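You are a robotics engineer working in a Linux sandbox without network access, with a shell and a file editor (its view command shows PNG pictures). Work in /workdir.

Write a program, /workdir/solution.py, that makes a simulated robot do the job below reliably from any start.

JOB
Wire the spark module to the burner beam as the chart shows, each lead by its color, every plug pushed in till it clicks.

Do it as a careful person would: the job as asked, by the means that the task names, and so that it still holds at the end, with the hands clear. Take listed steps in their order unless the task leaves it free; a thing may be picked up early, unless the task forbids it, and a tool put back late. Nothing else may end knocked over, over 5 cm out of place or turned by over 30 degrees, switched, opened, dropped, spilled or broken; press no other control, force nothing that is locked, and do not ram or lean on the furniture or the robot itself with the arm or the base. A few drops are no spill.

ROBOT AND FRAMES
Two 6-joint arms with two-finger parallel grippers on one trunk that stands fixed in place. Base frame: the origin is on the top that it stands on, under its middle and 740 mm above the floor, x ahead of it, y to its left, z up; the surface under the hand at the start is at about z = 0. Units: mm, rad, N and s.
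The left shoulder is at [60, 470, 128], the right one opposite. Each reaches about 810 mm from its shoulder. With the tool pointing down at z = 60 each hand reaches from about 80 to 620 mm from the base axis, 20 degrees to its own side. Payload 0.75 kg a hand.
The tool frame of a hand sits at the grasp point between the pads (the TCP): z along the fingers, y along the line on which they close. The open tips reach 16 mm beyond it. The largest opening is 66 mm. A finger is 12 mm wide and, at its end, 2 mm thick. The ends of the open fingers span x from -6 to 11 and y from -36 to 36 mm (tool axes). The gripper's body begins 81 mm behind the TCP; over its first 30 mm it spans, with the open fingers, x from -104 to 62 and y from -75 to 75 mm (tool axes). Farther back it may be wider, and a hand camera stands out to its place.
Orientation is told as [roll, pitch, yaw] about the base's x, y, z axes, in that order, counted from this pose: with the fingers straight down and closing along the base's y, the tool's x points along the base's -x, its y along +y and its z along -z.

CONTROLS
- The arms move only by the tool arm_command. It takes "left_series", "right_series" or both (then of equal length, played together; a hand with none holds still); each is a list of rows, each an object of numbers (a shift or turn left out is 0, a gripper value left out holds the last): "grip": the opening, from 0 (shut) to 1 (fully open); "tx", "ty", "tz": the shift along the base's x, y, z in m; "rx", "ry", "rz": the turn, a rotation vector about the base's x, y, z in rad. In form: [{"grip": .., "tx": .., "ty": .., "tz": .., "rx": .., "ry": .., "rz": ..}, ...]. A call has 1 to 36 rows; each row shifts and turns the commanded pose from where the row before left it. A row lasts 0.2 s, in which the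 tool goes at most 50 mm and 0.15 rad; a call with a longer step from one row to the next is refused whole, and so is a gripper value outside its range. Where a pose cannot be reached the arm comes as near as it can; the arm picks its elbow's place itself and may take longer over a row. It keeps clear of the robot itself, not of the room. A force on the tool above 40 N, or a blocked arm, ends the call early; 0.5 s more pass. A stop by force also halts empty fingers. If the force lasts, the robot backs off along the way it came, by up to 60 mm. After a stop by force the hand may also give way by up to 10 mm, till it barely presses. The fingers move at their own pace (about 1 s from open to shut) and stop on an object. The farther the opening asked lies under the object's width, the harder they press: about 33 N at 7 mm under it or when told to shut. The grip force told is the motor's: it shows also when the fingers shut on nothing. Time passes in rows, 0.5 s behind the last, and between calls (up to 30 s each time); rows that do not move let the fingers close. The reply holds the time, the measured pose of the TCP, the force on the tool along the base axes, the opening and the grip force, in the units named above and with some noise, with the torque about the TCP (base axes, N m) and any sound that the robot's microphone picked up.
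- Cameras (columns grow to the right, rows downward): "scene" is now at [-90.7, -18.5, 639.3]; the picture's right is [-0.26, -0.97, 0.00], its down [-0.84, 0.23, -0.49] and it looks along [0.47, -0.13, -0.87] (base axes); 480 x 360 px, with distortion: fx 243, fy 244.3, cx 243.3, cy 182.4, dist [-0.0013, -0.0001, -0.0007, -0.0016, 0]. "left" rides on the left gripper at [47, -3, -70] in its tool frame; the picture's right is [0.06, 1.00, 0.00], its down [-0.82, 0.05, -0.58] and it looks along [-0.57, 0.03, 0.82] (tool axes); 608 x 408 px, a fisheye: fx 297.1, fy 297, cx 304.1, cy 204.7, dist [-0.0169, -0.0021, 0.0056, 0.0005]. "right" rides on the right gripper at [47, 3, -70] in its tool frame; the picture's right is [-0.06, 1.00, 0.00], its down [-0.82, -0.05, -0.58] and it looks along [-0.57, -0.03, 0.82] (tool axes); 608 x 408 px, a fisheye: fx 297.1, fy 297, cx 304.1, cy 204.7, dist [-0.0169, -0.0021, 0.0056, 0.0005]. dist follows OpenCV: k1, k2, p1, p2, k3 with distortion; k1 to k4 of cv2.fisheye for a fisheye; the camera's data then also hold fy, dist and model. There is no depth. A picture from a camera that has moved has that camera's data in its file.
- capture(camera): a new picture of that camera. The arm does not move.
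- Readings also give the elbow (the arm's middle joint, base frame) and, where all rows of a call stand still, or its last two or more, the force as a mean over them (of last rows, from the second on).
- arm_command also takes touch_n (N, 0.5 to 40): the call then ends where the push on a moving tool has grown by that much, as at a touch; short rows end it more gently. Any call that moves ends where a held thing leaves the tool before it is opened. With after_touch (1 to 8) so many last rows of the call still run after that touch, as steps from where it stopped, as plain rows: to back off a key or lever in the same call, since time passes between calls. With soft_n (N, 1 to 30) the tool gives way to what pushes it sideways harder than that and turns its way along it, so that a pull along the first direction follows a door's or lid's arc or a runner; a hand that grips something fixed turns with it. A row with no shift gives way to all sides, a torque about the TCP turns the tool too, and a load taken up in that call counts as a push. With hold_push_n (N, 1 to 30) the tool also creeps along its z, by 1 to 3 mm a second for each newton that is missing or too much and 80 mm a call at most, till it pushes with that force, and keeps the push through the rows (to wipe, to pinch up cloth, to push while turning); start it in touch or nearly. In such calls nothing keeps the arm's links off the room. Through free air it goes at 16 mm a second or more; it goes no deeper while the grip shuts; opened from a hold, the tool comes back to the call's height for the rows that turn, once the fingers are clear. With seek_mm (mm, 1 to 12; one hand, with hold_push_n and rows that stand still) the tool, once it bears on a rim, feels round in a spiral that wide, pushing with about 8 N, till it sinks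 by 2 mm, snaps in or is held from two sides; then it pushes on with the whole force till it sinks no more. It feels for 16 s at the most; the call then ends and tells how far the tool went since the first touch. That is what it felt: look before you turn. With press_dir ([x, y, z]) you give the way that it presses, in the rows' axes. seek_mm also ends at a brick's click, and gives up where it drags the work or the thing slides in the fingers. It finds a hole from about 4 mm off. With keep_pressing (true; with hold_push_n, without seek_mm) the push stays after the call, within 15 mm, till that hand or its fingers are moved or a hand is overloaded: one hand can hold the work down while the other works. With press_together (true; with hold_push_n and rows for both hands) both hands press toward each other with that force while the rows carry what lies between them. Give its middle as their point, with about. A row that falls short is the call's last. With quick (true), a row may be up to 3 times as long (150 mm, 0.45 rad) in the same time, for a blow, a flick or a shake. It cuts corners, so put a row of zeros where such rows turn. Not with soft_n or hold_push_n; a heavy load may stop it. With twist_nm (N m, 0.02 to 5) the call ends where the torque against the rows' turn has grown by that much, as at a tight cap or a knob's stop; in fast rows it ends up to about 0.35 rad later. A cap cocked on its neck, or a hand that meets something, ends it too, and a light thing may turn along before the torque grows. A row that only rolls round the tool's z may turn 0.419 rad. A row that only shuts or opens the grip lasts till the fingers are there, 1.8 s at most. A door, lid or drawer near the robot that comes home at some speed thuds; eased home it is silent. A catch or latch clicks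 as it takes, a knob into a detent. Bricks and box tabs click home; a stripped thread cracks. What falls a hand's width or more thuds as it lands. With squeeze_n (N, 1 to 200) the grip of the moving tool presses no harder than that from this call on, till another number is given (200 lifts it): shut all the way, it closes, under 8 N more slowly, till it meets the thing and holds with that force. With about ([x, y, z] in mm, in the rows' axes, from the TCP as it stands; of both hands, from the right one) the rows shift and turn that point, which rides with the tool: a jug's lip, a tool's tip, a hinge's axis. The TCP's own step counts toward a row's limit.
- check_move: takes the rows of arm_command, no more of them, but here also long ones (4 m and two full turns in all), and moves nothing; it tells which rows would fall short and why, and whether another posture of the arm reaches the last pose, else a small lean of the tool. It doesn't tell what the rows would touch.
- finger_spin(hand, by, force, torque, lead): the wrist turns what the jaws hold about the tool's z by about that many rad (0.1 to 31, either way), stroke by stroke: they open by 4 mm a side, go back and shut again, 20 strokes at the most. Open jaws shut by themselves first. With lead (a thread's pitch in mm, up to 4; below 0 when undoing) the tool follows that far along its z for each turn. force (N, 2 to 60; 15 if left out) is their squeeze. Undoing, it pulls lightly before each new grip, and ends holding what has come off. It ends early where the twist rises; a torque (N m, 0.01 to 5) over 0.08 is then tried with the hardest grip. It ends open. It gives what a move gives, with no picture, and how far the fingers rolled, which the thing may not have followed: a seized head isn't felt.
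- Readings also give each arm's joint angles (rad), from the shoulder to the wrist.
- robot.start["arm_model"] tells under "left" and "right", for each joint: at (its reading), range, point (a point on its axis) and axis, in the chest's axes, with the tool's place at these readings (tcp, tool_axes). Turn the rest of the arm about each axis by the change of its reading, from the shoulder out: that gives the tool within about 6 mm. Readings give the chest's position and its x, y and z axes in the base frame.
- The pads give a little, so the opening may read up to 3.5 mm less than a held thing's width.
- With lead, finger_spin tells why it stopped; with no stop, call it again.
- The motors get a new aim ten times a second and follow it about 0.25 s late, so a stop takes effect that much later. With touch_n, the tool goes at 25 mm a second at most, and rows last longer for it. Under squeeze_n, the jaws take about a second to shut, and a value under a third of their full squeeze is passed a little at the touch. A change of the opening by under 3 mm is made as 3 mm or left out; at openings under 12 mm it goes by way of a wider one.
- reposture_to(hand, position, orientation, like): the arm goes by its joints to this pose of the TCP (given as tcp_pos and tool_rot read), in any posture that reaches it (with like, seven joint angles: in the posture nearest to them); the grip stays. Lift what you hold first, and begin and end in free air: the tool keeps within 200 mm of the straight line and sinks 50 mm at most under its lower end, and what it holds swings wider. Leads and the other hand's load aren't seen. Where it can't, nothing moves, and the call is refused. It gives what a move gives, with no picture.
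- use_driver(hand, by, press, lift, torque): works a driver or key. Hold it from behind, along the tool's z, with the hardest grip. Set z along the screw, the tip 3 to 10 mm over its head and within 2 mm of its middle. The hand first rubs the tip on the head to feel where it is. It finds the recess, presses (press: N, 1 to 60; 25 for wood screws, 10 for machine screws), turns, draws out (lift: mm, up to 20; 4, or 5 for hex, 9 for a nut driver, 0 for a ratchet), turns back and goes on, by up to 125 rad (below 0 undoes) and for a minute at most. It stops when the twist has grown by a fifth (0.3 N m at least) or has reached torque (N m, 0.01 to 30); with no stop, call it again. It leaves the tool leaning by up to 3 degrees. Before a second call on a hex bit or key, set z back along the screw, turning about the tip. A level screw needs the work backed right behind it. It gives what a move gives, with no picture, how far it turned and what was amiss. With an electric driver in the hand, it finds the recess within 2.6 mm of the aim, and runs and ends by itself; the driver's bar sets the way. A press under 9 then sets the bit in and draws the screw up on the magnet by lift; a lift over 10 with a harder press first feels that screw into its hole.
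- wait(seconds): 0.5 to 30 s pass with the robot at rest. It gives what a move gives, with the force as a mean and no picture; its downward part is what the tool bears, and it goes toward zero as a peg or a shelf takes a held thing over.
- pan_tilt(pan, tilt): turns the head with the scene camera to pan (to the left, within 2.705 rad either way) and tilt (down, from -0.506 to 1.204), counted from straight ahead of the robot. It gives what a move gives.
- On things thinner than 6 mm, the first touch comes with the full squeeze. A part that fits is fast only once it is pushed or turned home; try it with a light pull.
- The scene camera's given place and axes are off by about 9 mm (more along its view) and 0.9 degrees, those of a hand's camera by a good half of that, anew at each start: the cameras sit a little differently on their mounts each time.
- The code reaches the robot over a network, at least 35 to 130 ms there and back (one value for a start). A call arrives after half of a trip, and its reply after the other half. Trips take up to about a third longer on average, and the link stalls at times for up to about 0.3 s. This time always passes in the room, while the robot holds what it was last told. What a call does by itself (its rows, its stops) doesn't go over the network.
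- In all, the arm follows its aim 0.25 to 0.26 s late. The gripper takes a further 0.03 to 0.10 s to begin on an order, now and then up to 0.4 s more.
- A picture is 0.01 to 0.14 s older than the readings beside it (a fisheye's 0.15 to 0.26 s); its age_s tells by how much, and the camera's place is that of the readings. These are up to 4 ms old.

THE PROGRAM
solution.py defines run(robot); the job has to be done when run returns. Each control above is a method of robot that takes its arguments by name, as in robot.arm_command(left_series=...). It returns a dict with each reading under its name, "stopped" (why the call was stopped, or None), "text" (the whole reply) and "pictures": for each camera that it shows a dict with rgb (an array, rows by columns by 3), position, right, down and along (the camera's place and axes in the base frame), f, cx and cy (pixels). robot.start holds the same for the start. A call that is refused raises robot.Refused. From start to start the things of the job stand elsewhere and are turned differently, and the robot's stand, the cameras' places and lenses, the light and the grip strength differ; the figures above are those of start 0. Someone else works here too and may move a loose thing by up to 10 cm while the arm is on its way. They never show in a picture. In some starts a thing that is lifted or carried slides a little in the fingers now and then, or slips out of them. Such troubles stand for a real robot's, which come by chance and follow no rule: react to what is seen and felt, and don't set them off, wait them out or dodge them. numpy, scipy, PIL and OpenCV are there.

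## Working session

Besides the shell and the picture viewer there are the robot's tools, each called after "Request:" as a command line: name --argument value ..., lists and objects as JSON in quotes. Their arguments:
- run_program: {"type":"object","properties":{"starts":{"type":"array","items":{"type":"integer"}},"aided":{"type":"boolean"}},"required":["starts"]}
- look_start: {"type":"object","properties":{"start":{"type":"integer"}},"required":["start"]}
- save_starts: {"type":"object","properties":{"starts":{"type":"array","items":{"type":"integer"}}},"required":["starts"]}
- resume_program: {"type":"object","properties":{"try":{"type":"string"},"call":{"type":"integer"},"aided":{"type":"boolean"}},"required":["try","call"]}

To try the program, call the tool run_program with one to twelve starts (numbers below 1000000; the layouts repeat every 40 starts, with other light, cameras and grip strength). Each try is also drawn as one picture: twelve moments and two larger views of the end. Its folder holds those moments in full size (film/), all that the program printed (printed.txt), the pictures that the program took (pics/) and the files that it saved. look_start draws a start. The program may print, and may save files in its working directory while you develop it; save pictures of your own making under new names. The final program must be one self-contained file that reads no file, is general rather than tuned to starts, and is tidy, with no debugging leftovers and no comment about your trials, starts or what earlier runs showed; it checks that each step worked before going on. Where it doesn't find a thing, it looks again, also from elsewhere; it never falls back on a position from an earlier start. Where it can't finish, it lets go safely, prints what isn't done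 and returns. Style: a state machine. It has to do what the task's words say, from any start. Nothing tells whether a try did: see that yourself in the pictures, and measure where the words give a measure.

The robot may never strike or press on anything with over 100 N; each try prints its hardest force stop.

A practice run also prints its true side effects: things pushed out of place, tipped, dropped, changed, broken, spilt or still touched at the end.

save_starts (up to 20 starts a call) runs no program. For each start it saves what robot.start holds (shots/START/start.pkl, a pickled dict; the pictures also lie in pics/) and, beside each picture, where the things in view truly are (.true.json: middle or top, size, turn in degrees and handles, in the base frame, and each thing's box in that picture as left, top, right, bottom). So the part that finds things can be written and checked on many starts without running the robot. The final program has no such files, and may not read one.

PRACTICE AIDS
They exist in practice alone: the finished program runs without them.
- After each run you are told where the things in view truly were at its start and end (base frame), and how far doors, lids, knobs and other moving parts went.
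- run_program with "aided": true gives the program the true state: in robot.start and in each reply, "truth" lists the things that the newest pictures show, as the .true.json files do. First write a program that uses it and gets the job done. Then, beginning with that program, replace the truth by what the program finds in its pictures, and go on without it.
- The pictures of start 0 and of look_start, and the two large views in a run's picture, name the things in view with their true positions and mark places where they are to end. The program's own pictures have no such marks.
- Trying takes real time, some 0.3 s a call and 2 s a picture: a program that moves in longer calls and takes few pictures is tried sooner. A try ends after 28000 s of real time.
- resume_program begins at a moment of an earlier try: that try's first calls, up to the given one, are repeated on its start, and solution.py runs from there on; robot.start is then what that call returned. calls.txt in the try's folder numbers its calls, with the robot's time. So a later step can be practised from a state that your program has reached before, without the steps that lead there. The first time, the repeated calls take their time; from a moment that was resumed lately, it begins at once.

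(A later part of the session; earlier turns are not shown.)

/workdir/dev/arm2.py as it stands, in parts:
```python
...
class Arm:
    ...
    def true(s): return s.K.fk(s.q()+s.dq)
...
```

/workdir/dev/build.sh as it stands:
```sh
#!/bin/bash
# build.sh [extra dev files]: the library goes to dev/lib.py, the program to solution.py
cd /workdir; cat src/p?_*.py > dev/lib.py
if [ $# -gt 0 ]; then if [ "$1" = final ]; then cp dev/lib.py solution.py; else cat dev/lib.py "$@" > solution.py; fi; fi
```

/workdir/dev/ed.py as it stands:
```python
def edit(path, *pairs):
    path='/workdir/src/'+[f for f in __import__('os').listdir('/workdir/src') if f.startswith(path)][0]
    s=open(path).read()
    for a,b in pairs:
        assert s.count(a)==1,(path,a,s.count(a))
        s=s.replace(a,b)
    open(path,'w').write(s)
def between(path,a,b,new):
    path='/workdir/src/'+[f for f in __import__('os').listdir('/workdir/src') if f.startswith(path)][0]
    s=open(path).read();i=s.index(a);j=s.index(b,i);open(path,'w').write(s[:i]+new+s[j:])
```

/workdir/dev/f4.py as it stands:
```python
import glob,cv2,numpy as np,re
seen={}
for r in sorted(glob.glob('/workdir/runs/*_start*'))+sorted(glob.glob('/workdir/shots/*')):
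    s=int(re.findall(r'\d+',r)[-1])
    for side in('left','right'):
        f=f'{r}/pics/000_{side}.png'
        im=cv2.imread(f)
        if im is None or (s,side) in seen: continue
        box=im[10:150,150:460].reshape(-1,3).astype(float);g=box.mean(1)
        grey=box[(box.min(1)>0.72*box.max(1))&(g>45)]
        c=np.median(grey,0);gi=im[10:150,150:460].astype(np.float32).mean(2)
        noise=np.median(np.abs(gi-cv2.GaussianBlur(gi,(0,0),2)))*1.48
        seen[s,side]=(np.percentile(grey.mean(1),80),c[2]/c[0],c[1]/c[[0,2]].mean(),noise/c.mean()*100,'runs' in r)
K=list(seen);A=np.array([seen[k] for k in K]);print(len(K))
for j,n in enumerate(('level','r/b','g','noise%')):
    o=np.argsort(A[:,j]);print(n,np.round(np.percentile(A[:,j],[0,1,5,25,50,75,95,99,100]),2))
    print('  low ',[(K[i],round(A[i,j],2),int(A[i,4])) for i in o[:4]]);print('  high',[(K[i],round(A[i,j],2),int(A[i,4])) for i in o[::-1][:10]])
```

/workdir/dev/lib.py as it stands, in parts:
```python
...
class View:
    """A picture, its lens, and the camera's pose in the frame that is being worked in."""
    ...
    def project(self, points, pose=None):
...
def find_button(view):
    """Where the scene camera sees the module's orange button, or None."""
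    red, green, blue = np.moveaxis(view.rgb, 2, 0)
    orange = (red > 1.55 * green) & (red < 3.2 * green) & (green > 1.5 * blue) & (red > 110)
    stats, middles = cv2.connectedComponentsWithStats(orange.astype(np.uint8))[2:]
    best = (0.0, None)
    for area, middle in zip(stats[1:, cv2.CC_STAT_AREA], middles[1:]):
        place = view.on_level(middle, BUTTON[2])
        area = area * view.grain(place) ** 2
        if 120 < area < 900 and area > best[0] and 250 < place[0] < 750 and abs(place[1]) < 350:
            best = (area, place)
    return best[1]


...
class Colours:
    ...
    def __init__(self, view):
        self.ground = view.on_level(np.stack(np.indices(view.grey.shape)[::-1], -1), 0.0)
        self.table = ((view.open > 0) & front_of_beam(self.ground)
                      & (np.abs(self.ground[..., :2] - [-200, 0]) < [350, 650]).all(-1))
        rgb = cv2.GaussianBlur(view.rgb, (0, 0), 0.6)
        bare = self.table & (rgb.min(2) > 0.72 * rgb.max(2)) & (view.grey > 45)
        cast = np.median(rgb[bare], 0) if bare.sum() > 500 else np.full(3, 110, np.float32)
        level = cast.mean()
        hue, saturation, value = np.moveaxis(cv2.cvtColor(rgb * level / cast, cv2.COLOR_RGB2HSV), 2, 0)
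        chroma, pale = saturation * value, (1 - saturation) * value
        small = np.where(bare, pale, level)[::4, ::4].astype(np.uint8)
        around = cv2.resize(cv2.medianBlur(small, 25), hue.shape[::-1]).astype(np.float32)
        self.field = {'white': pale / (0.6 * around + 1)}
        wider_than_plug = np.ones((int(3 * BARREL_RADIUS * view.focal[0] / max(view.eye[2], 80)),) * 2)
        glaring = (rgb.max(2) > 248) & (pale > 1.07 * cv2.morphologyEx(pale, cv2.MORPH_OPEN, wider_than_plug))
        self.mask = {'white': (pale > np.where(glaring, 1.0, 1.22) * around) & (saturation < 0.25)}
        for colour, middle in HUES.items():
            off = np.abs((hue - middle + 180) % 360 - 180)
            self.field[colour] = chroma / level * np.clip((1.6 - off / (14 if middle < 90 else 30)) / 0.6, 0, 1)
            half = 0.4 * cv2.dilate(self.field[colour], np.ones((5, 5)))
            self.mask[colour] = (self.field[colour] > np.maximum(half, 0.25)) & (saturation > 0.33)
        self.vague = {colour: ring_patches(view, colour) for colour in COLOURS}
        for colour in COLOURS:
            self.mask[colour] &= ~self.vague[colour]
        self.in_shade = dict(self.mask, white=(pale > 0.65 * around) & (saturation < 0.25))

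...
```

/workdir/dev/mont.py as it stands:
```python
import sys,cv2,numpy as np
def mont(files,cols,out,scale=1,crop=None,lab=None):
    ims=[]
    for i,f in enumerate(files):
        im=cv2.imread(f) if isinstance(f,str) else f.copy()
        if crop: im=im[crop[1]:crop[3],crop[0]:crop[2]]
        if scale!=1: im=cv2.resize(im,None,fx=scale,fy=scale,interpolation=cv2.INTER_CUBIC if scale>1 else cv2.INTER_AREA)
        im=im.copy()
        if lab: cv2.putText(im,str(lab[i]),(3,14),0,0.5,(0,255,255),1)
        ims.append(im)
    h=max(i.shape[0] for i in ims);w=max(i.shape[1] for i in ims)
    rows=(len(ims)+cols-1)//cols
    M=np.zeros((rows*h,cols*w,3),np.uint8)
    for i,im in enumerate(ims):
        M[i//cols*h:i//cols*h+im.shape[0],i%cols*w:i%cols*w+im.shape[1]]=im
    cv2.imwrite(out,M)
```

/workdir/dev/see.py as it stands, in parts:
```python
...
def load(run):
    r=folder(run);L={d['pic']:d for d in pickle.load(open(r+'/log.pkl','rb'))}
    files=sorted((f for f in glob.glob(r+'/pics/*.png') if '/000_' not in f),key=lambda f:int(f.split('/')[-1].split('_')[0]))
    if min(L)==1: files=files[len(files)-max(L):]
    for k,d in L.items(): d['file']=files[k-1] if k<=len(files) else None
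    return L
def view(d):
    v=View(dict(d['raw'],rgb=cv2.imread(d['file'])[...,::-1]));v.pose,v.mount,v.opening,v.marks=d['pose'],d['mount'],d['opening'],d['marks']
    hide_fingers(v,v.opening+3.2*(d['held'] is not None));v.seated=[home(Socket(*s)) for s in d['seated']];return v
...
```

View /workdir/v/a.png

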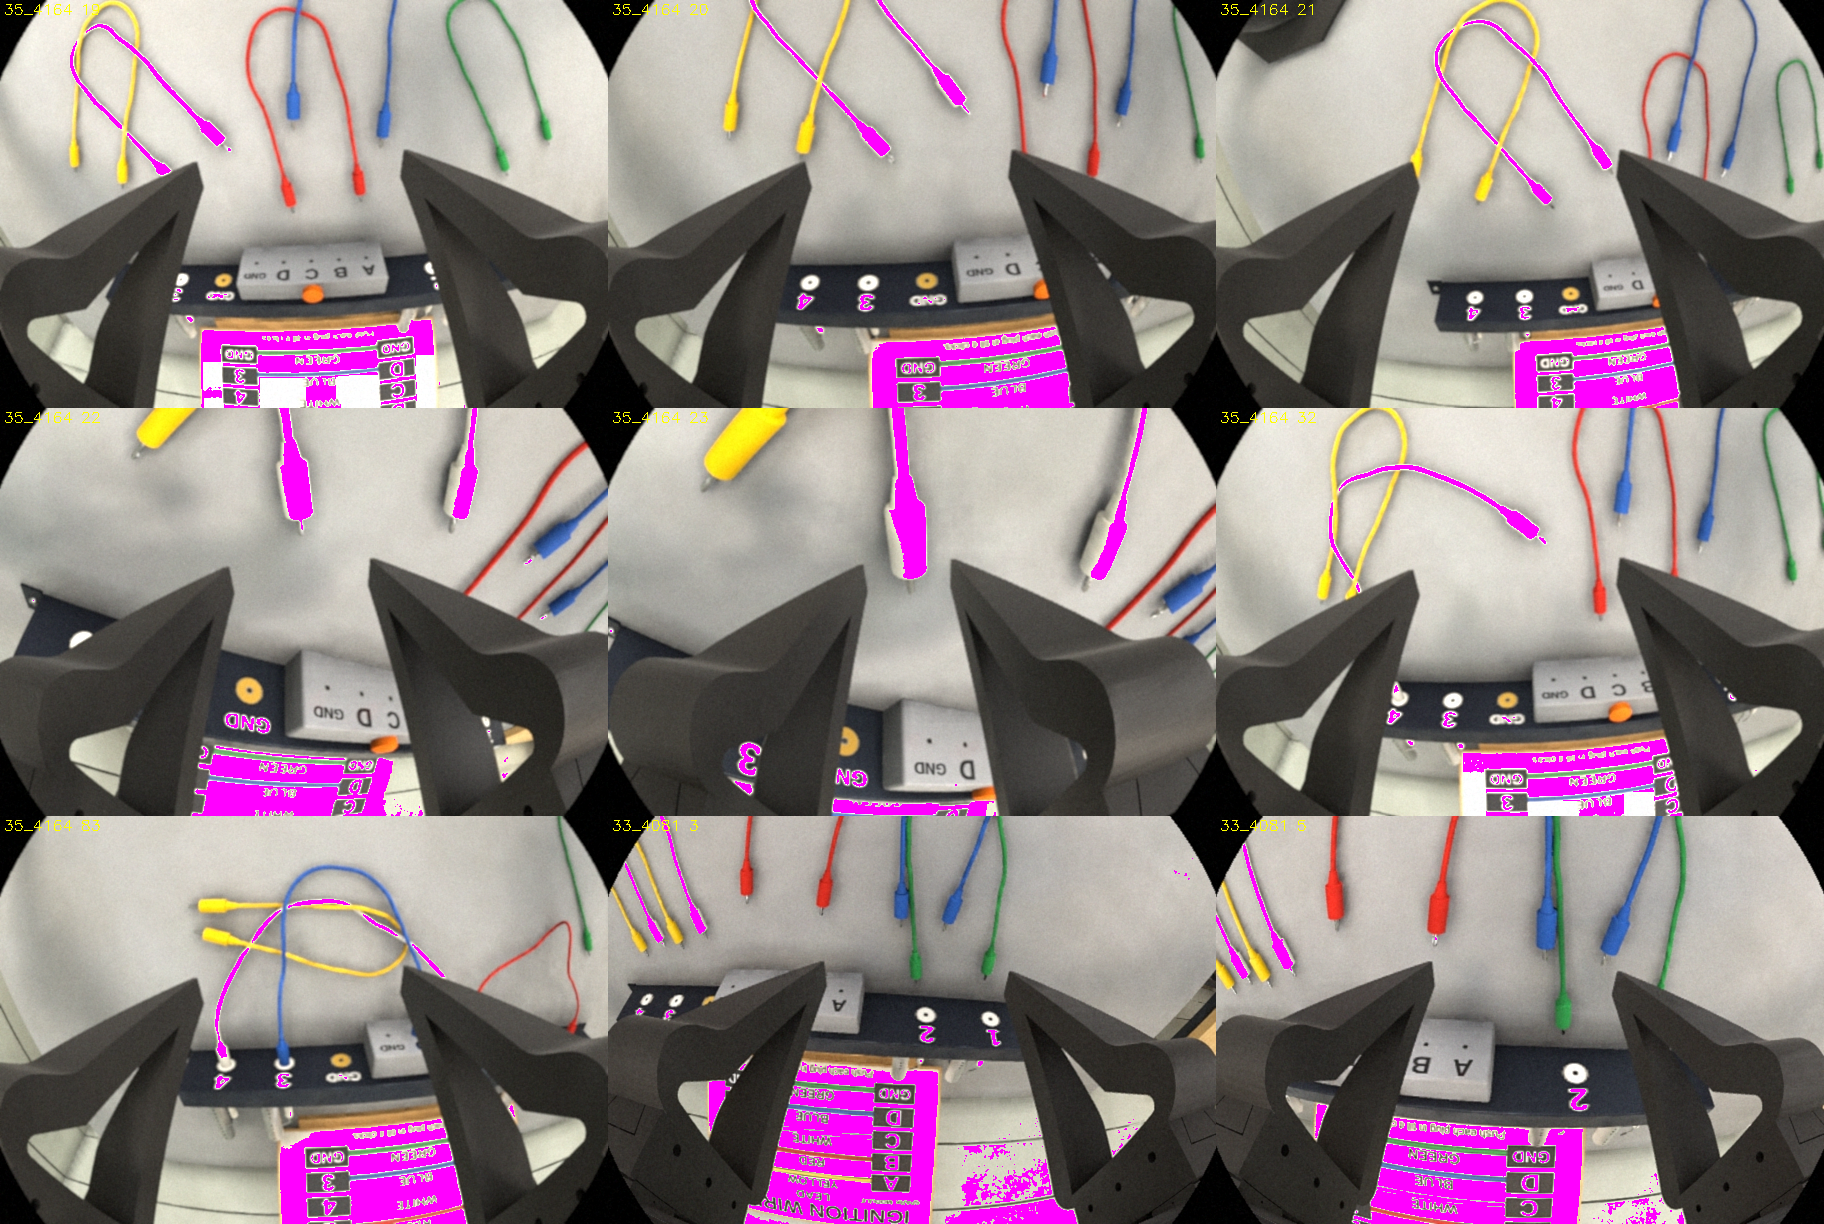

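```bash
cd /workdir/dev; python - <<'E'
from ed import *
edit('p3',('''        glaring = (rgb.max(2) > 248) & (pale > 1.07 * cv2.morphologyEx(pale, cv2.MORPH_OPEN, wider_than_plug))
''','''        backdrop = cv2.morphologyEx(cv2.blur(pale, (5, 5)), cv2.MORPH_OPEN, wider_than_plug)
        glaring = (rgb.max(2) > 248) & (pale > 1.07 * backdrop)
'''))
E
./build.sh; python - <<'E'
from see import *
L=load('35_4180')
print([(k,d['state'][:3],d['colour'][0]) for k,d in L.items() if d['state'] in('survey','uncover','check','locate')])
E
grep -nE "errand|TROUBLE|across|STOPPED" ../runs/035_start4180/trace.txt | cut -c1-150 | head -24
```

```text
[(18, 'loc', 'r'), (19, 'sur', 'r'), (20, 'loc', 'w'), (21, 'sur', 'w'), (22, 'loc', 'b'), (23, 'sur', 'b'), (24, 'sur', 'b'), (27, 'loc', 'b'), (28, 'sur', 'b'), (35, 'che', 'b'), (36, 'loc', 'b'), (43, 'che', 'b'), (44, 'loc', 'r'), (45, 'sur', 'r'), (46, 'sur', 'r'), (49, 'loc', 'r'), (50, 'sur', 'r'), (57, 'che', 'r'), (58, 'loc', 'r'), (67, 'che', 'r'), (68, 'loc', 'w'), (69, 'sur', 'w'), (71, 'unc', 'w'), (72, 'unc', 'w'), (73, 'unc', 'w'), (74, 'loc', 'w'), (75, 'sur', 'w'), (82, 'che', 'w'), (83, 'loc', 'w'), (85, 'unc', 'w'), (86, 'unc', 'w'), (87, 'unc', 'w'), (88, 'loc', 'w'), (96, 'che', 'w'), (97, 'loc', 'y'), (98, 'sur', 'y'), (99, 'sur', 'y'), (102, 'loc', 'y'), (103, 'sur', 'y'), (110, 'che', 'y'), (111, 'loc', 'y'), (119, 'che', 'y'), (120, 'loc', 'g'), (121, 'sur', 'g'), (122, 'sur', 'g'), (125, 'loc', 'g'), (126, 'sur', 'g'), (133, 'che', 'g'), (134, 'loc', 'g'), (136, 'unc', 'g'), (137, 'unc', 'g'), (138, 'unc', 'g'), (139, 'loc', 'g'), (148, 'che', 'g'), (149, 'che', 'g'), (150, 'che', 'g'), (151, 'che', 'g'), (152, 'che', 'g'), (153, 'che', 'g'), (154, 'che', 'g'), (155, 'che', 'g'), (156, 'che', 'g'), (157, 'che',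 'g'), (158, 'che', 'g')]
59:     across red {'blue'} steps 50
60:     across red {'blue'} steps 50
71:     across white {'blue'} steps 50
72:     across white {'blue'} steps 50
83:     across blue set() steps 50
84:     across blue {'white'} steps 50
87:   errand haul blue right 0.55 True 37 [-366.2  -38.2    2. ] y-72.2 r0.0 -> [-170.    30.1    6.5] y22.9 r0.0
112:     across blue set() steps 50
113:     across blue set() steps 50
115:   errand right 0.5 False [-162.6   -6.8    5.5] y23.5 r-0.0 -> ('beam', '3') [  19.2 -185.    32. ] y0.0 r0.0 roll 0.00
161:   errand right 0.5 False [-167.5   55.6    4.7] y69.2 r0.0 -> ('module', 'D') [-12.8 -34.   32. ] y0.0 r0.0 roll 0.00
212:     across red set() steps 34
213:     across red {'blue'} steps 34
216:   errand haul red right 0.55 False 31 [-234.6   11.3    2. ] y39.2 r0.0 -> [-110.    10.4    6.5] y-22.9 r0.0
241:     across red set() steps 35
242:     across red set() steps 37
244:   errand left 0.5 False [-109.    47.7    2.7] y-11.6 r0.0 -> ('beam', '1') [ 19.2 245.   32. ] y0.0 r0.0 roll 0.00
292:   errand right 0.5 False [-114.7    3.3    7.1] y-60.2 r-0.0 -> ('module', 'B') [-12.8  34.   32. ] y0.0 r0.0 roll 0.00
350:     across white set() steps 35
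351:     across white set() steps 39
353:   errand right 0.5 False [-168.7 -150.1    4.6] y-14.8 r0.0 -> ('beam', '4') [  19.2 -255.    32. ] y0.0 r0.0 roll 0.00
387:     across white set() steps 40
388:     across white set() steps 34
390:   errand right 0.5 False [-213.7 -163.9   11.6] y8.9 r0.0 -> ('beam', '4') [  19.2 -255.    32. ] y0.0 r0.0 roll 0.00
```

Request:
save_starts --starts '[5020,5021,5022,5023,5024,5025,5026,5027,5028,5029,5030,5031,5032,5033,5034,5035,5036,5037,5038,5039]'

```text
shots/5020: start.pkl, pics/000_scene.true.json, pics/000_right.true.json, pics/000_left.true.json
shots/5021: start.pkl, pics/000_scene.true.json, pics/000_right.true.json, pics/000_left.true.json
shots/5022: start.pkl, pics/000_scene.true.json, pics/000_right.true.json, pics/000_left.true.json
shots/5023: start.pkl, pics/000_scene.true.json, pics/000_right.true.json, pics/000_left.true.json
shots/5024: start.pkl, pics/000_scene.true.json, pics/000_right.true.json, pics/000_left.true.json
shots/5025: start.pkl, pics/000_scene.true.json, pics/000_right.true.json, pics/000_left.true.json
shots/5026: start.pkl, pics/000_scene.true.json, pics/000_right.true.json, pics/000_left.true.json
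shots/5027: start.pkl, pics/000_scene.true.json, pics/000_right.true.json, pics/000_left.true.json
shots/5028: start.pkl, pics/000_scene.true.json, pics/000_right.true.json, pics/000_left.true.json
shots/5029: start.pkl, pics/000_scene.true.json, pics/000_right.true.json, pics/000_left.true.json
shots/5030: start.pkl, pics/000_scene.true.json, pics/000_right.true.json, pics/000_left.true.json
shots/5031: start.pkl, pics/000_scene.true.json, pics/000_right.true.json, pics/000_left.true.json
shots/5032: start.pkl, pics/000_scene.true.json, pics/000_right.true.json, pics/000_left.true.json
shots/5033: start.pkl, pics/000_scene.true.json, pics/000_right.true.json, pics/000_left.true.json
shots/5034: start.pkl, pics/000_scene.true.json, pics/000_right.true.json, pics/000_left.true.json
shots/5035: start.pkl, pics/000_scene.true.json, pics/000_right.true.json, pics/000_left.true.json
shots/5036: start.pkl, pics/000_scene.true.json, pics/000_right.true.json, pics/000_left.true.json
shots/5037: start.pkl, pics/000_scene.true.json, pics/000_right.true.json, pics/000_left.true.json
shots/5038: start.pkl, pics/000_scene.true.json, pics/000_right.true.json, pics/000_left.true.json
shots/5039: start.pkl, pics/000_scene.true.json, pics/000_right.true.json, pics/000_left.true.json
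```

Request:
save_starts --starts '[5040,5041,5042,5043,5044,5045,5046,5047,5048,5049,5050,5051,5052,5053,5054,5055,5056,5057,5058,5059]'

```text
shots/5040: start.pkl, pics/000_scene.true.json, pics/000_right.true.json, pics/000_left.true.json
shots/5041: start.pkl, pics/000_scene.true.json, pics/000_right.true.json, pics/000_left.true.json
shots/5042: start.pkl, pics/000_scene.true.json, pics/000_right.true.json, pics/000_left.true.json
shots/5043: start.pkl, pics/000_scene.true.json, pics/000_right.true.json, pics/000_left.true.json
shots/5044: start.pkl, pics/000_scene.true.json, pics/000_right.true.json, pics/000_left.true.json
shots/5045: start.pkl, pics/000_scene.true.json, pics/000_right.true.json, pics/000_left.true.json
shots/5046: start.pkl, pics/000_scene.true.json, pics/000_right.true.json, pics/000_left.true.json
shots/5047: start.pkl, pics/000_scene.true.json, pics/000_right.true.json, pics/000_left.true.json
shots/5048: start.pkl, pics/000_scene.true.json, pics/000_right.true.json, pics/000_left.true.json
shots/5049: start.pkl, pics/000_scene.true.json, pics/000_right.true.json, pics/000_left.true.json
shots/5050: start.pkl, pics/000_scene.true.json, pics/000_right.true.json, pics/000_left.true.json
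shots/5051: start.pkl, pics/000_scene.true.json, pics/000_right.true.json, pics/000_left.true.json
shots/5052: start.pkl, pics/000_scene.true.json, pics/000_right.true.json, pics/000_left.true.json
shots/5053: start.pkl, pics/000_scene.true.json, pics/000_right.true.json, pics/000_left.true.json
shots/5054: start.pkl, pics/000_scene.true.json, pics/000_right.true.json, pics/000_left.true.json
shots/5055: start.pkl, pics/000_scene.true.json, pics/000_right.true.json, pics/000_left.true.json
shots/5056: start.pkl, pics/000_scene.true.json, pics/000_right.true.json, pics/000_left.true.json
shots/5057: start.pkl, pics/000_scene.true.json, pics/000_right.true.json, pics/000_left.true.json
shots/5058: start.pkl, pics/000_scene.true.json, pics/000_right.true.json, pics/000_left.true.json
shots/5059: start.pkl, pics/000_scene.true.json, pics/000_right.true.json, pics/000_left.true.json
```

Request:
save_starts --starts '[5060,5061,5062,5063,5064,5065,5066,5067,5068,5069,5070,5071,5072,5073,5074,5075,5076,5077,5078,5079]'

```text
shots/5060: start.pkl, pics/000_scene.true.json, pics/000_right.true.json, pics/000_left.true.json
shots/5061: start.pkl, pics/000_scene.true.json, pics/000_right.true.json, pics/000_left.true.json
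shots/5062: start.pkl, pics/000_scene.true.json, pics/000_right.true.json, pics/000_left.true.json
shots/5063: start.pkl, pics/000_scene.true.json, pics/000_right.true.json, pics/000_left.true.json
shots/5064: start.pkl, pics/000_scene.true.json, pics/000_right.true.json, pics/000_left.true.json
shots/5065: start.pkl, pics/000_scene.true.json, pics/000_right.true.json, pics/000_left.true.json
shots/5066: start.pkl, pics/000_scene.true.json, pics/000_right.true.json, pics/000_left.true.json
shots/5067: start.pkl, pics/000_scene.true.json, pics/000_right.true.json, pics/000_left.true.json
shots/5068: start.pkl, pics/000_scene.true.json, pics/000_right.true.json, pics/000_left.true.json
shots/5069: start.pkl, pics/000_scene.true.json, pics/000_right.true.json, pics/000_left.true.json
shots/5070: start.pkl, pics/000_scene.true.json, pics/000_right.true.json, pics/000_left.true.json
shots/5071: start.pkl, pics/000_scene.true.json, pics/000_right.true.json, pics/000_left.true.json
shots/5072: start.pkl, pics/000_scene.true.json, pics/000_right.true.json, pics/000_left.true.json
shots/5073: start.pkl, pics/000_scene.true.json, pics/000_right.true.json, pics/000_left.true.json
shots/5074: start.pkl, pics/000_scene.true.json, pics/000_right.true.json, pics/000_left.true.json
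shots/5075: start.pkl, pics/000_scene.true.json, pics/000_right.true.json, pics/000_left.true.json
shots/5076: start.pkl, pics/000_scene.true.json, pics/000_right.true.json, pics/000_left.true.json
shots/5077: start.pkl, pics/000_scene.true.json, pics/000_right.true.json, pics/000_left.true.json
shots/5078: start.pkl, pics/000_scene.true.json, pics/000_right.true.json, pics/000_left.true.json
shots/5079: start.pkl, pics/000_scene.true.json, pics/000_right.true.json, pics/000_left.true.json
```

```bash
cd /workdir/dev; sed -i "s/round(A\[i,j\],2),int/float(round(A[i,j],2)),int/g" f4.py; python f4.py 2>/dev/null | cut -c1-420; python see.py 35_4180 44,69,71,75,83,88,97,120,139 3 0.85
```

```text
420
level [ 97.67 106.06 118.98 133.58 146.33 160.42 181.02 194.   244.  ]
  low  [((586515, 'right'), 97.67, 1), ((81, 'left'), 98.67, 1), ((586515, 'left'), 104.67, 1), ((5050, 'left'), 106.0, 0)]
  high [((5013, 'left'), 244.0, 0), ((650573, 'left'), 197.67, 1), ((4081, 'left'), 195.33, 1), ((296, 'right'), 194.33, 1), ((302823, 'left'), 194.0, 1), ((930, 'right'), 194.0, 1), ((5044, 'right'), 192.67, 0), ((4164, 'right'), 189.33, 1), ((25, 'right'), 189.33, 1), ((5026, 'right'), 187.33, 0)]
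r/b [0.83 0.89 0.92 0.99 1.04 1.08 1.15 1.19 1.38]
  low  [((6, 'left'), 0.83, 1), ((5078, 'left'), 0.88, 0), ((4, 'right'), 0.88, 1), ((5, 'left'), 0.89, 1)]
  high [((5045, 'left'), 1.38, 0), ((29, 'right'), 1.25, 1), ((10, 'left'), 1.23, 1), ((541, 'right'), 1.2, 1), ((167916, 'left'), 1.19, 1), ((4141, 'right'), 1.19, 1), ((583, 'left'), 1.19, 1), ((4057, 'right'), 1.19, 1), ((5004, 'left'), 1.18, 0), ((543, 'left'), 1.18, 1)]
g [0.95 0.97 0.98 0.99 1.   1.01 1.03 1.03 1.04]
  low  [((695, 'right'), 0.95, 1), ((245, 'right'), 0.97, 1), ((5, 'right'), 0.97, 1), ((5033, 'left'), 0.97, 0)]
  high [((5050, 'right'), 1.04, 0), ((4017, 'right'), 1.04, 1), ((5042, 'left'), 1.04, 0), ((35, 'right'), 1.04, 1), ((4067, 'left'), 1.03, 1), ((4153, 'left'), 1.03, 1), ((5074, 'right'), 1.03, 0), ((286, 'left'), 1.03, 1), ((327, 'right'), 1.03, 1), ((368, 'right'), 1.03, 1)]
noise% [0.51 0.54 0.6  0.79 1.03 1.45 1.97 2.15 2.5 ]
  low  [((4141, 'left'), 0.51, 1), ((5013, 'left'), 0.53, 0), ((20, 'left'), 0.54, 1), ((5071, 'left'), 0.54, 0)]
  high [((23, 'right'), 2.5, 1), ((11, 'left'), 2.43, 0), ((4166, 'right'), 2.22, 1), ((4137, 'right'), 2.21, 1), ((2, 'left'), 2.15, 1), ((5043, 'left'), 2.15, 0), ((611286, 'right'), 2.13, 1), ((887, 'left'), 2.12, 1), ((5039, 'right'), 2.1, 0), ((5016, 'right'), 2.1, 0)]
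```

View /workdir/v/a.png

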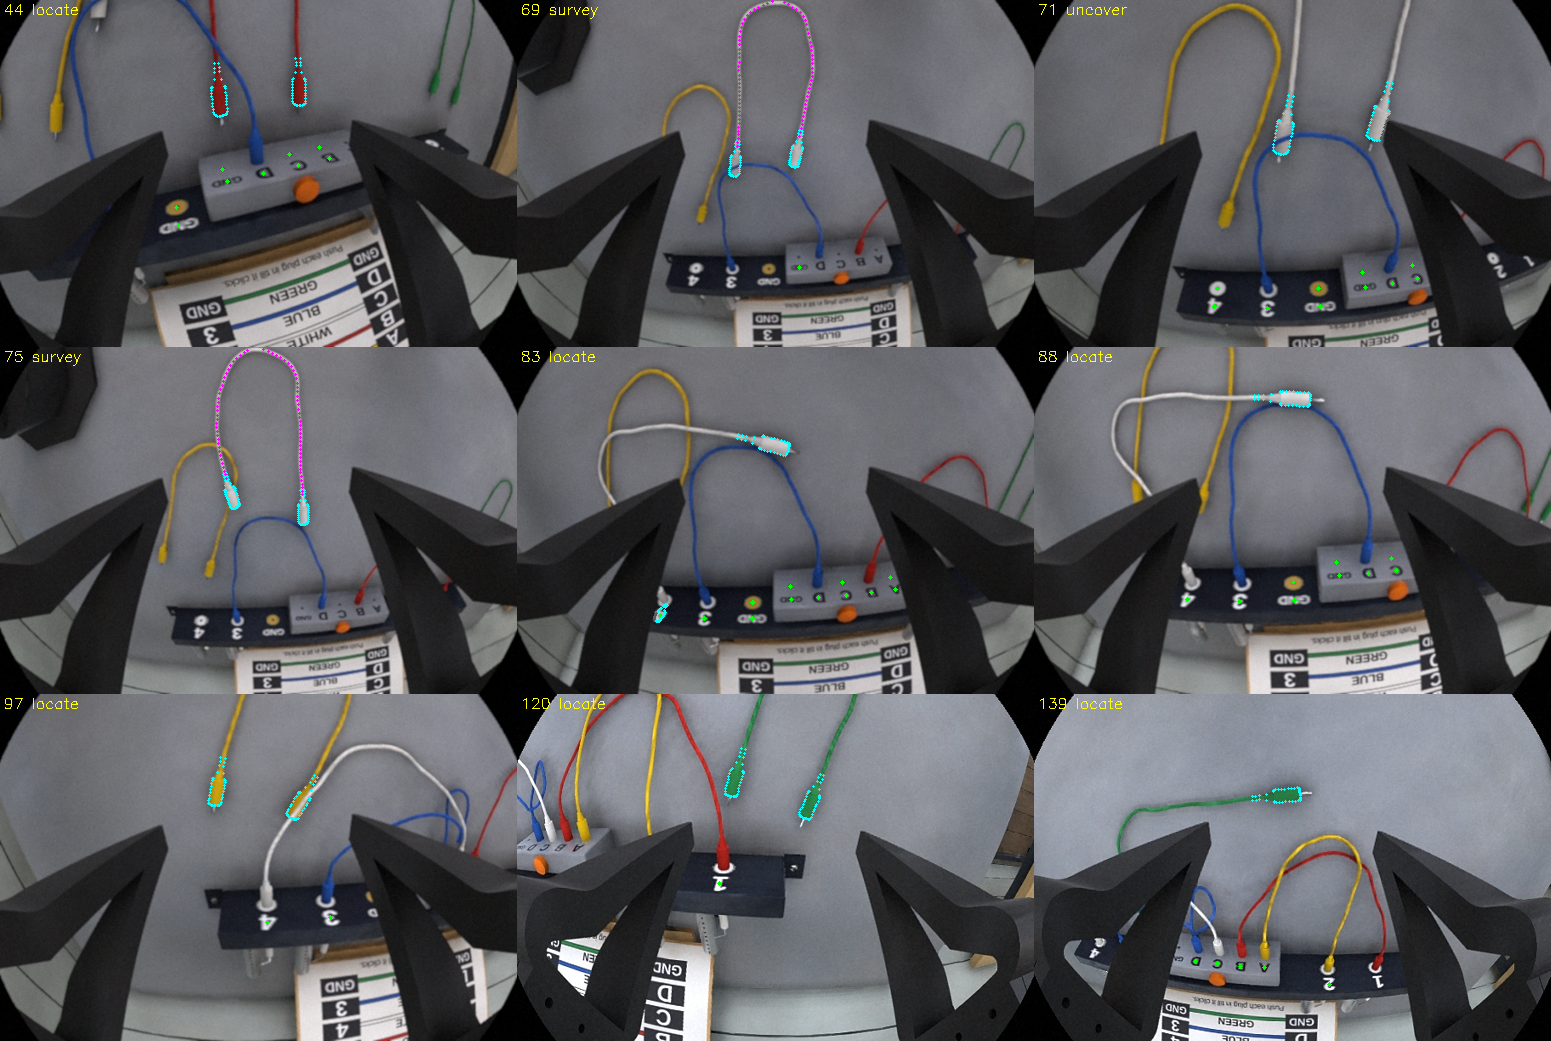

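```bash
cd /workdir/dev; python - <<'E'
import cv2,numpy as np
from mont import mont
ims=[]
for s,c in((5045,'left'),(5045,'right'),(5078,'left')):
    im=cv2.imread(f'/workdir/shots/{s}/pics/000_{c}.png');ims.append(im);print(np.median(im[10:150,150:460].reshape(-1,3),0))
mont(ims,3,'/workdir/v/a.png',lab=['5045 l','5045 r','5078 l'])
import glob,pickle
from lib import *
out=[]
for f in glob.glob('/workdir/shots/*/start.pkl'):
    st=pickle.load(open(f,'rb'));v=View(st['pictures']['scene']);b=find_button(v)
    c=np.median(v.rgb[150:230,150:330].reshape(-1,3),0)
    out.append((f.split('/')[-2],b is not None,c.mean(),c[0]/c[2]))
print([o for o in out if not o[1]],len(out));print(sorted(out,key=lambda o:o[2])[::len(out)-1],sorted(out,key=lambda o:o[3])[::len(out)-1])
E
```

```text
[100. 117. 139.]
[136. 144. 143.]
[138. 131. 122.]
[] 109
[('5001', True, np.float32(86.333336), np.float32(1.1358025)), ('5075', True, np.float32(175.66667), np.float32(1.0828402))] [('5052', True, np.float32(131.33333), np.float32(0.89855075)), ('5020', True, np.float32(162.66667), np.float32(1.2328767))]
```

View /workdir/v/a.png

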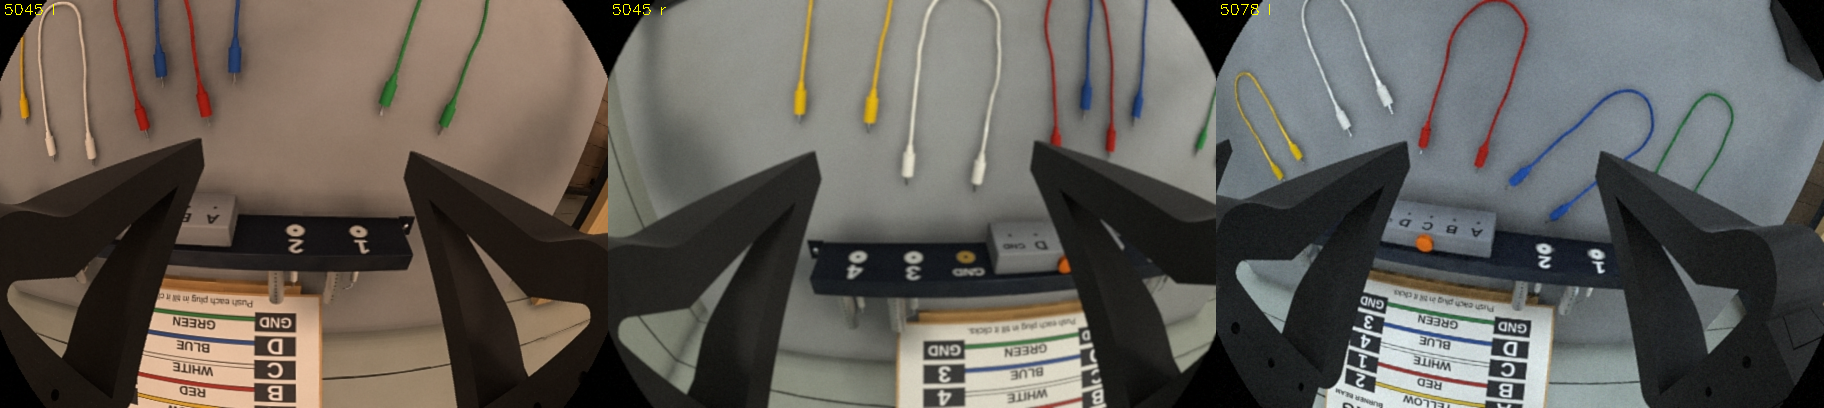

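```bash
cd /workdir/dev; python - <<'E'
from ed import *
edit('p3',("(rgb.min(2) > 0.72 * rgb.max(2))","(rgb.min(2) > 0.58 * rgb.max(2))"))
E
./build.sh; cat > f5.py <<'E'
import glob,pickle,json
from lib import *
S=[]
for f in sorted(glob.glob('/workdir/shots/*/start.pkl')):
    st=pickle.load(open(f,'rb'));S.append((f.split('/')[-2],st['pictures']['scene']))
ref={n:find_button(View(p)) for n,p in S}
print(np.percentile(np.array([r for r in ref.values() if r is not None]),[0,50,100],axis=0), sum(r is None for r in ref.values()))
for name,g in dict(warm=(1.17,1,.85),warm2=(1.25,1,.8),cold=(.88,1,1.12),bright=(1.5,)*3,dark=(.7,)*3,bw=(1.6,1.4,1.2),green=(1,1.08,1)).items():
    none=wrong=0
    for n,p in S:
        b=find_button(View(dict(p,rgb=np.clip(p['rgb']*np.array(g),0,255))))
        if b is None: none+=1
        elif ref[n] is not None and np.linalg.norm(b-ref[n])>15: wrong+=1
    print(name,none,wrong)
E
python f5.py
```

```text
[[ 431.38542814 -109.90994591   73.        ]
 [ 497.45661222  -48.03989265   73.        ]
 [ 537.2204257    62.17622736   73.        ]] 0
warm 0 8
warm2 0 6
cold 1 0
bright 10 0
dark 1 0
bw 0 11
green 0 0
```

```bash
cd /workdir/dev; python - <<'E'
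from ed import *
edit('p2',('''    red, green, blue = np.moveaxis(view.rgb, 2, 0)
    orange = (red > 1.55 * green) & (red < 3.2 * green) & (green > 1.5 * blue) & (red > 110)
''','''    cast = np.percentile(view.rgb[view.rgb.min(2) > 0.58 * view.rgb.max(2)], 70, axis=0)
    red, green, blue = np.moveaxis(view.rgb / cast, 2, 0)
    orange = (red > 1.4 * green) & (red < 3.2 * green) & (green > 1.5 * blue) & (red > 0.75)
'''))
E
./build.sh; python f5.py; python - <<'E'
import glob,pickle,json
from lib import *
for f in sorted(glob.glob('/workdir/shots/*/start.pkl'))[::9]:
    st=pickle.load(open(f,'rb'));v=View(st['pictures']['scene']);b=find_button(v)
    cast = np.percentile(v.rgb[v.rgb.min(2) > 0.58 * v.rgb.max(2)], 70, axis=0);x=v.rgb/cast
    p=np.round(v.project(b)).astype(int);c=x[p[1],p[0]]
    T=json.load(open(f.replace('start.pkl','pics/000_scene.true.json')));T=T if isinstance(T,list) else T.get('things',T)
    ys=[t for t in T if t['name']=='yellow plug'];q=np.round(v.project(ys[0]['centre'])).astype(int) if ys else p
    bx=[t for t in T if t['name']=='yellow plug'][0]['box'] if ys else None
    y=x[int(bx[1]):int(bx[3])+1,int(bx[0]):int(bx[2])+1].reshape(-1,3);y=y[(y[:,0]-y[:,2]).argmax()]
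    print(np.round(cast),np.round(c,2),round(c[0]/c[1],2),'yellow',np.round(y,2),round(y[0]/y[1],2))
E
```

```text
[[ 430.80515907 -110.85848945   73.        ]
 [ 498.65926067  -48.09224757   73.        ]
 [ 586.36938081   61.300923     73.        ]] 0
warm 0 0
warm2 0 2
cold 0 0
bright 1 3
dark 0 0
bw 0 13
green 0 0
[133. 135. 135.] [1.41 0.67 0.2 ] 2.1 yellow [1.64 1.33 0.26] 1.24
[127. 122. 114.] [1.56 0.76 0.25] 2.05 yellow [1.52 1.25 0.4 ] 1.21
[145. 144. 137.] [1.54 0.78 0.26] 1.98 yellow [1.46 1.22 0.38] 1.2
[150. 153. 150.] [1.51 0.73 0.24] 2.07 yellow [1.47 1.23 0.47] 1.2
[159. 154. 154.] [1.36 0.67 0.21] 2.03 yellow [1.35 1.12 0.36] 1.21
[138. 140. 144.] [1.48 0.73 0.25] 2.03 yellow [1.43 1.15 0.28] 1.24
[164. 164. 152.] [1.39 0.74 0.35] 1.87 yellow [1.43 1.21 0.47] 1.19
[151. 150. 144.] [1.38 0.67 0.2 ] 2.07 yellow [1.46 1.19 0.34] 1.22
[145. 143. 134.] [1.46 0.66 0.14] 2.21 yellow [1.48 1.2  0.28] 1.24
[147. 149. 143.] [1.58 0.8  0.3 ] 1.98 yellow [1.5  1.22 0.46] 1.23
[138. 133. 117.] [1.38 0.7  0.28] 1.97 yellow [1.41 1.17 0.44] 1.21
[183. 177. 168.] [1.32 0.64 0.18] 2.07 yellow [1.39 1.16 0.27] 1.2
[146. 147. 141.] [1.28 0.61 0.19] 2.09 yellow [1.57 1.34 0.5 ] 1.17
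```

```bash
cd /workdir/dev; python - <<'E'
from ed import *
edit('p2',('(red > 1.4 * green)','(red > 1.55 * green)'))
E
./build.sh; python f5.py; python - <<'E'
import glob,pickle,json,cv2
import lib, solution_029 as old
import numpy as np
d=[]
for f in sorted(glob.glob('/workdir/shots/*/start.pkl')):
    st=pickle.load(open(f,'rb'));p=st['pictures']['scene']
    d.append((round(float(np.linalg.norm(lib.find_button(lib.View(p))-old.find_button(old.View(p)))),1),f.split('/')[-2]))
print(sorted(d)[-4:])
E
```

```text
[[ 430.80515907 -110.85848945   73.        ]
 [ 498.07115302  -47.79409632   73.        ]
 [ 538.91746228   61.300923     73.        ]] 0
warm 0 0
warm2 1 1
cold 0 0
bright 23 0
dark 0 0
bw 26 6
green 0 0
[(1.8, '5020'), (1.8, '5062'), (1.9, '6'), (3.5, '5065')]
```

```bash
cd /workdir/dev; python - <<'E'
from ed import *
edit('p2',('''    orange = (red > 1.55 * green) &''','''    least = np.where(view.rgb[..., 0] > 250, 1.35, 1.55)
    orange = (red > least * green) &'''),
('''"""Where the scene camera sees the module's orange button, or None."""''','''"""Where the scene camera sees the module's orange button, or None; overexposed, it looks less red."""'''))
E
./build.sh; python f5.py; ./build.sh dev/debug.py
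```

```text
[[ 430.80515907 -110.85848945   73.        ]
 [ 498.07115302  -47.79409632   73.        ]
 [ 538.91746228   61.300923     73.        ]] 0
warm 0 0
warm2 0 1
cold 0 0
bright 2 1
dark 0 0
bw 0 6
green 0 0
```

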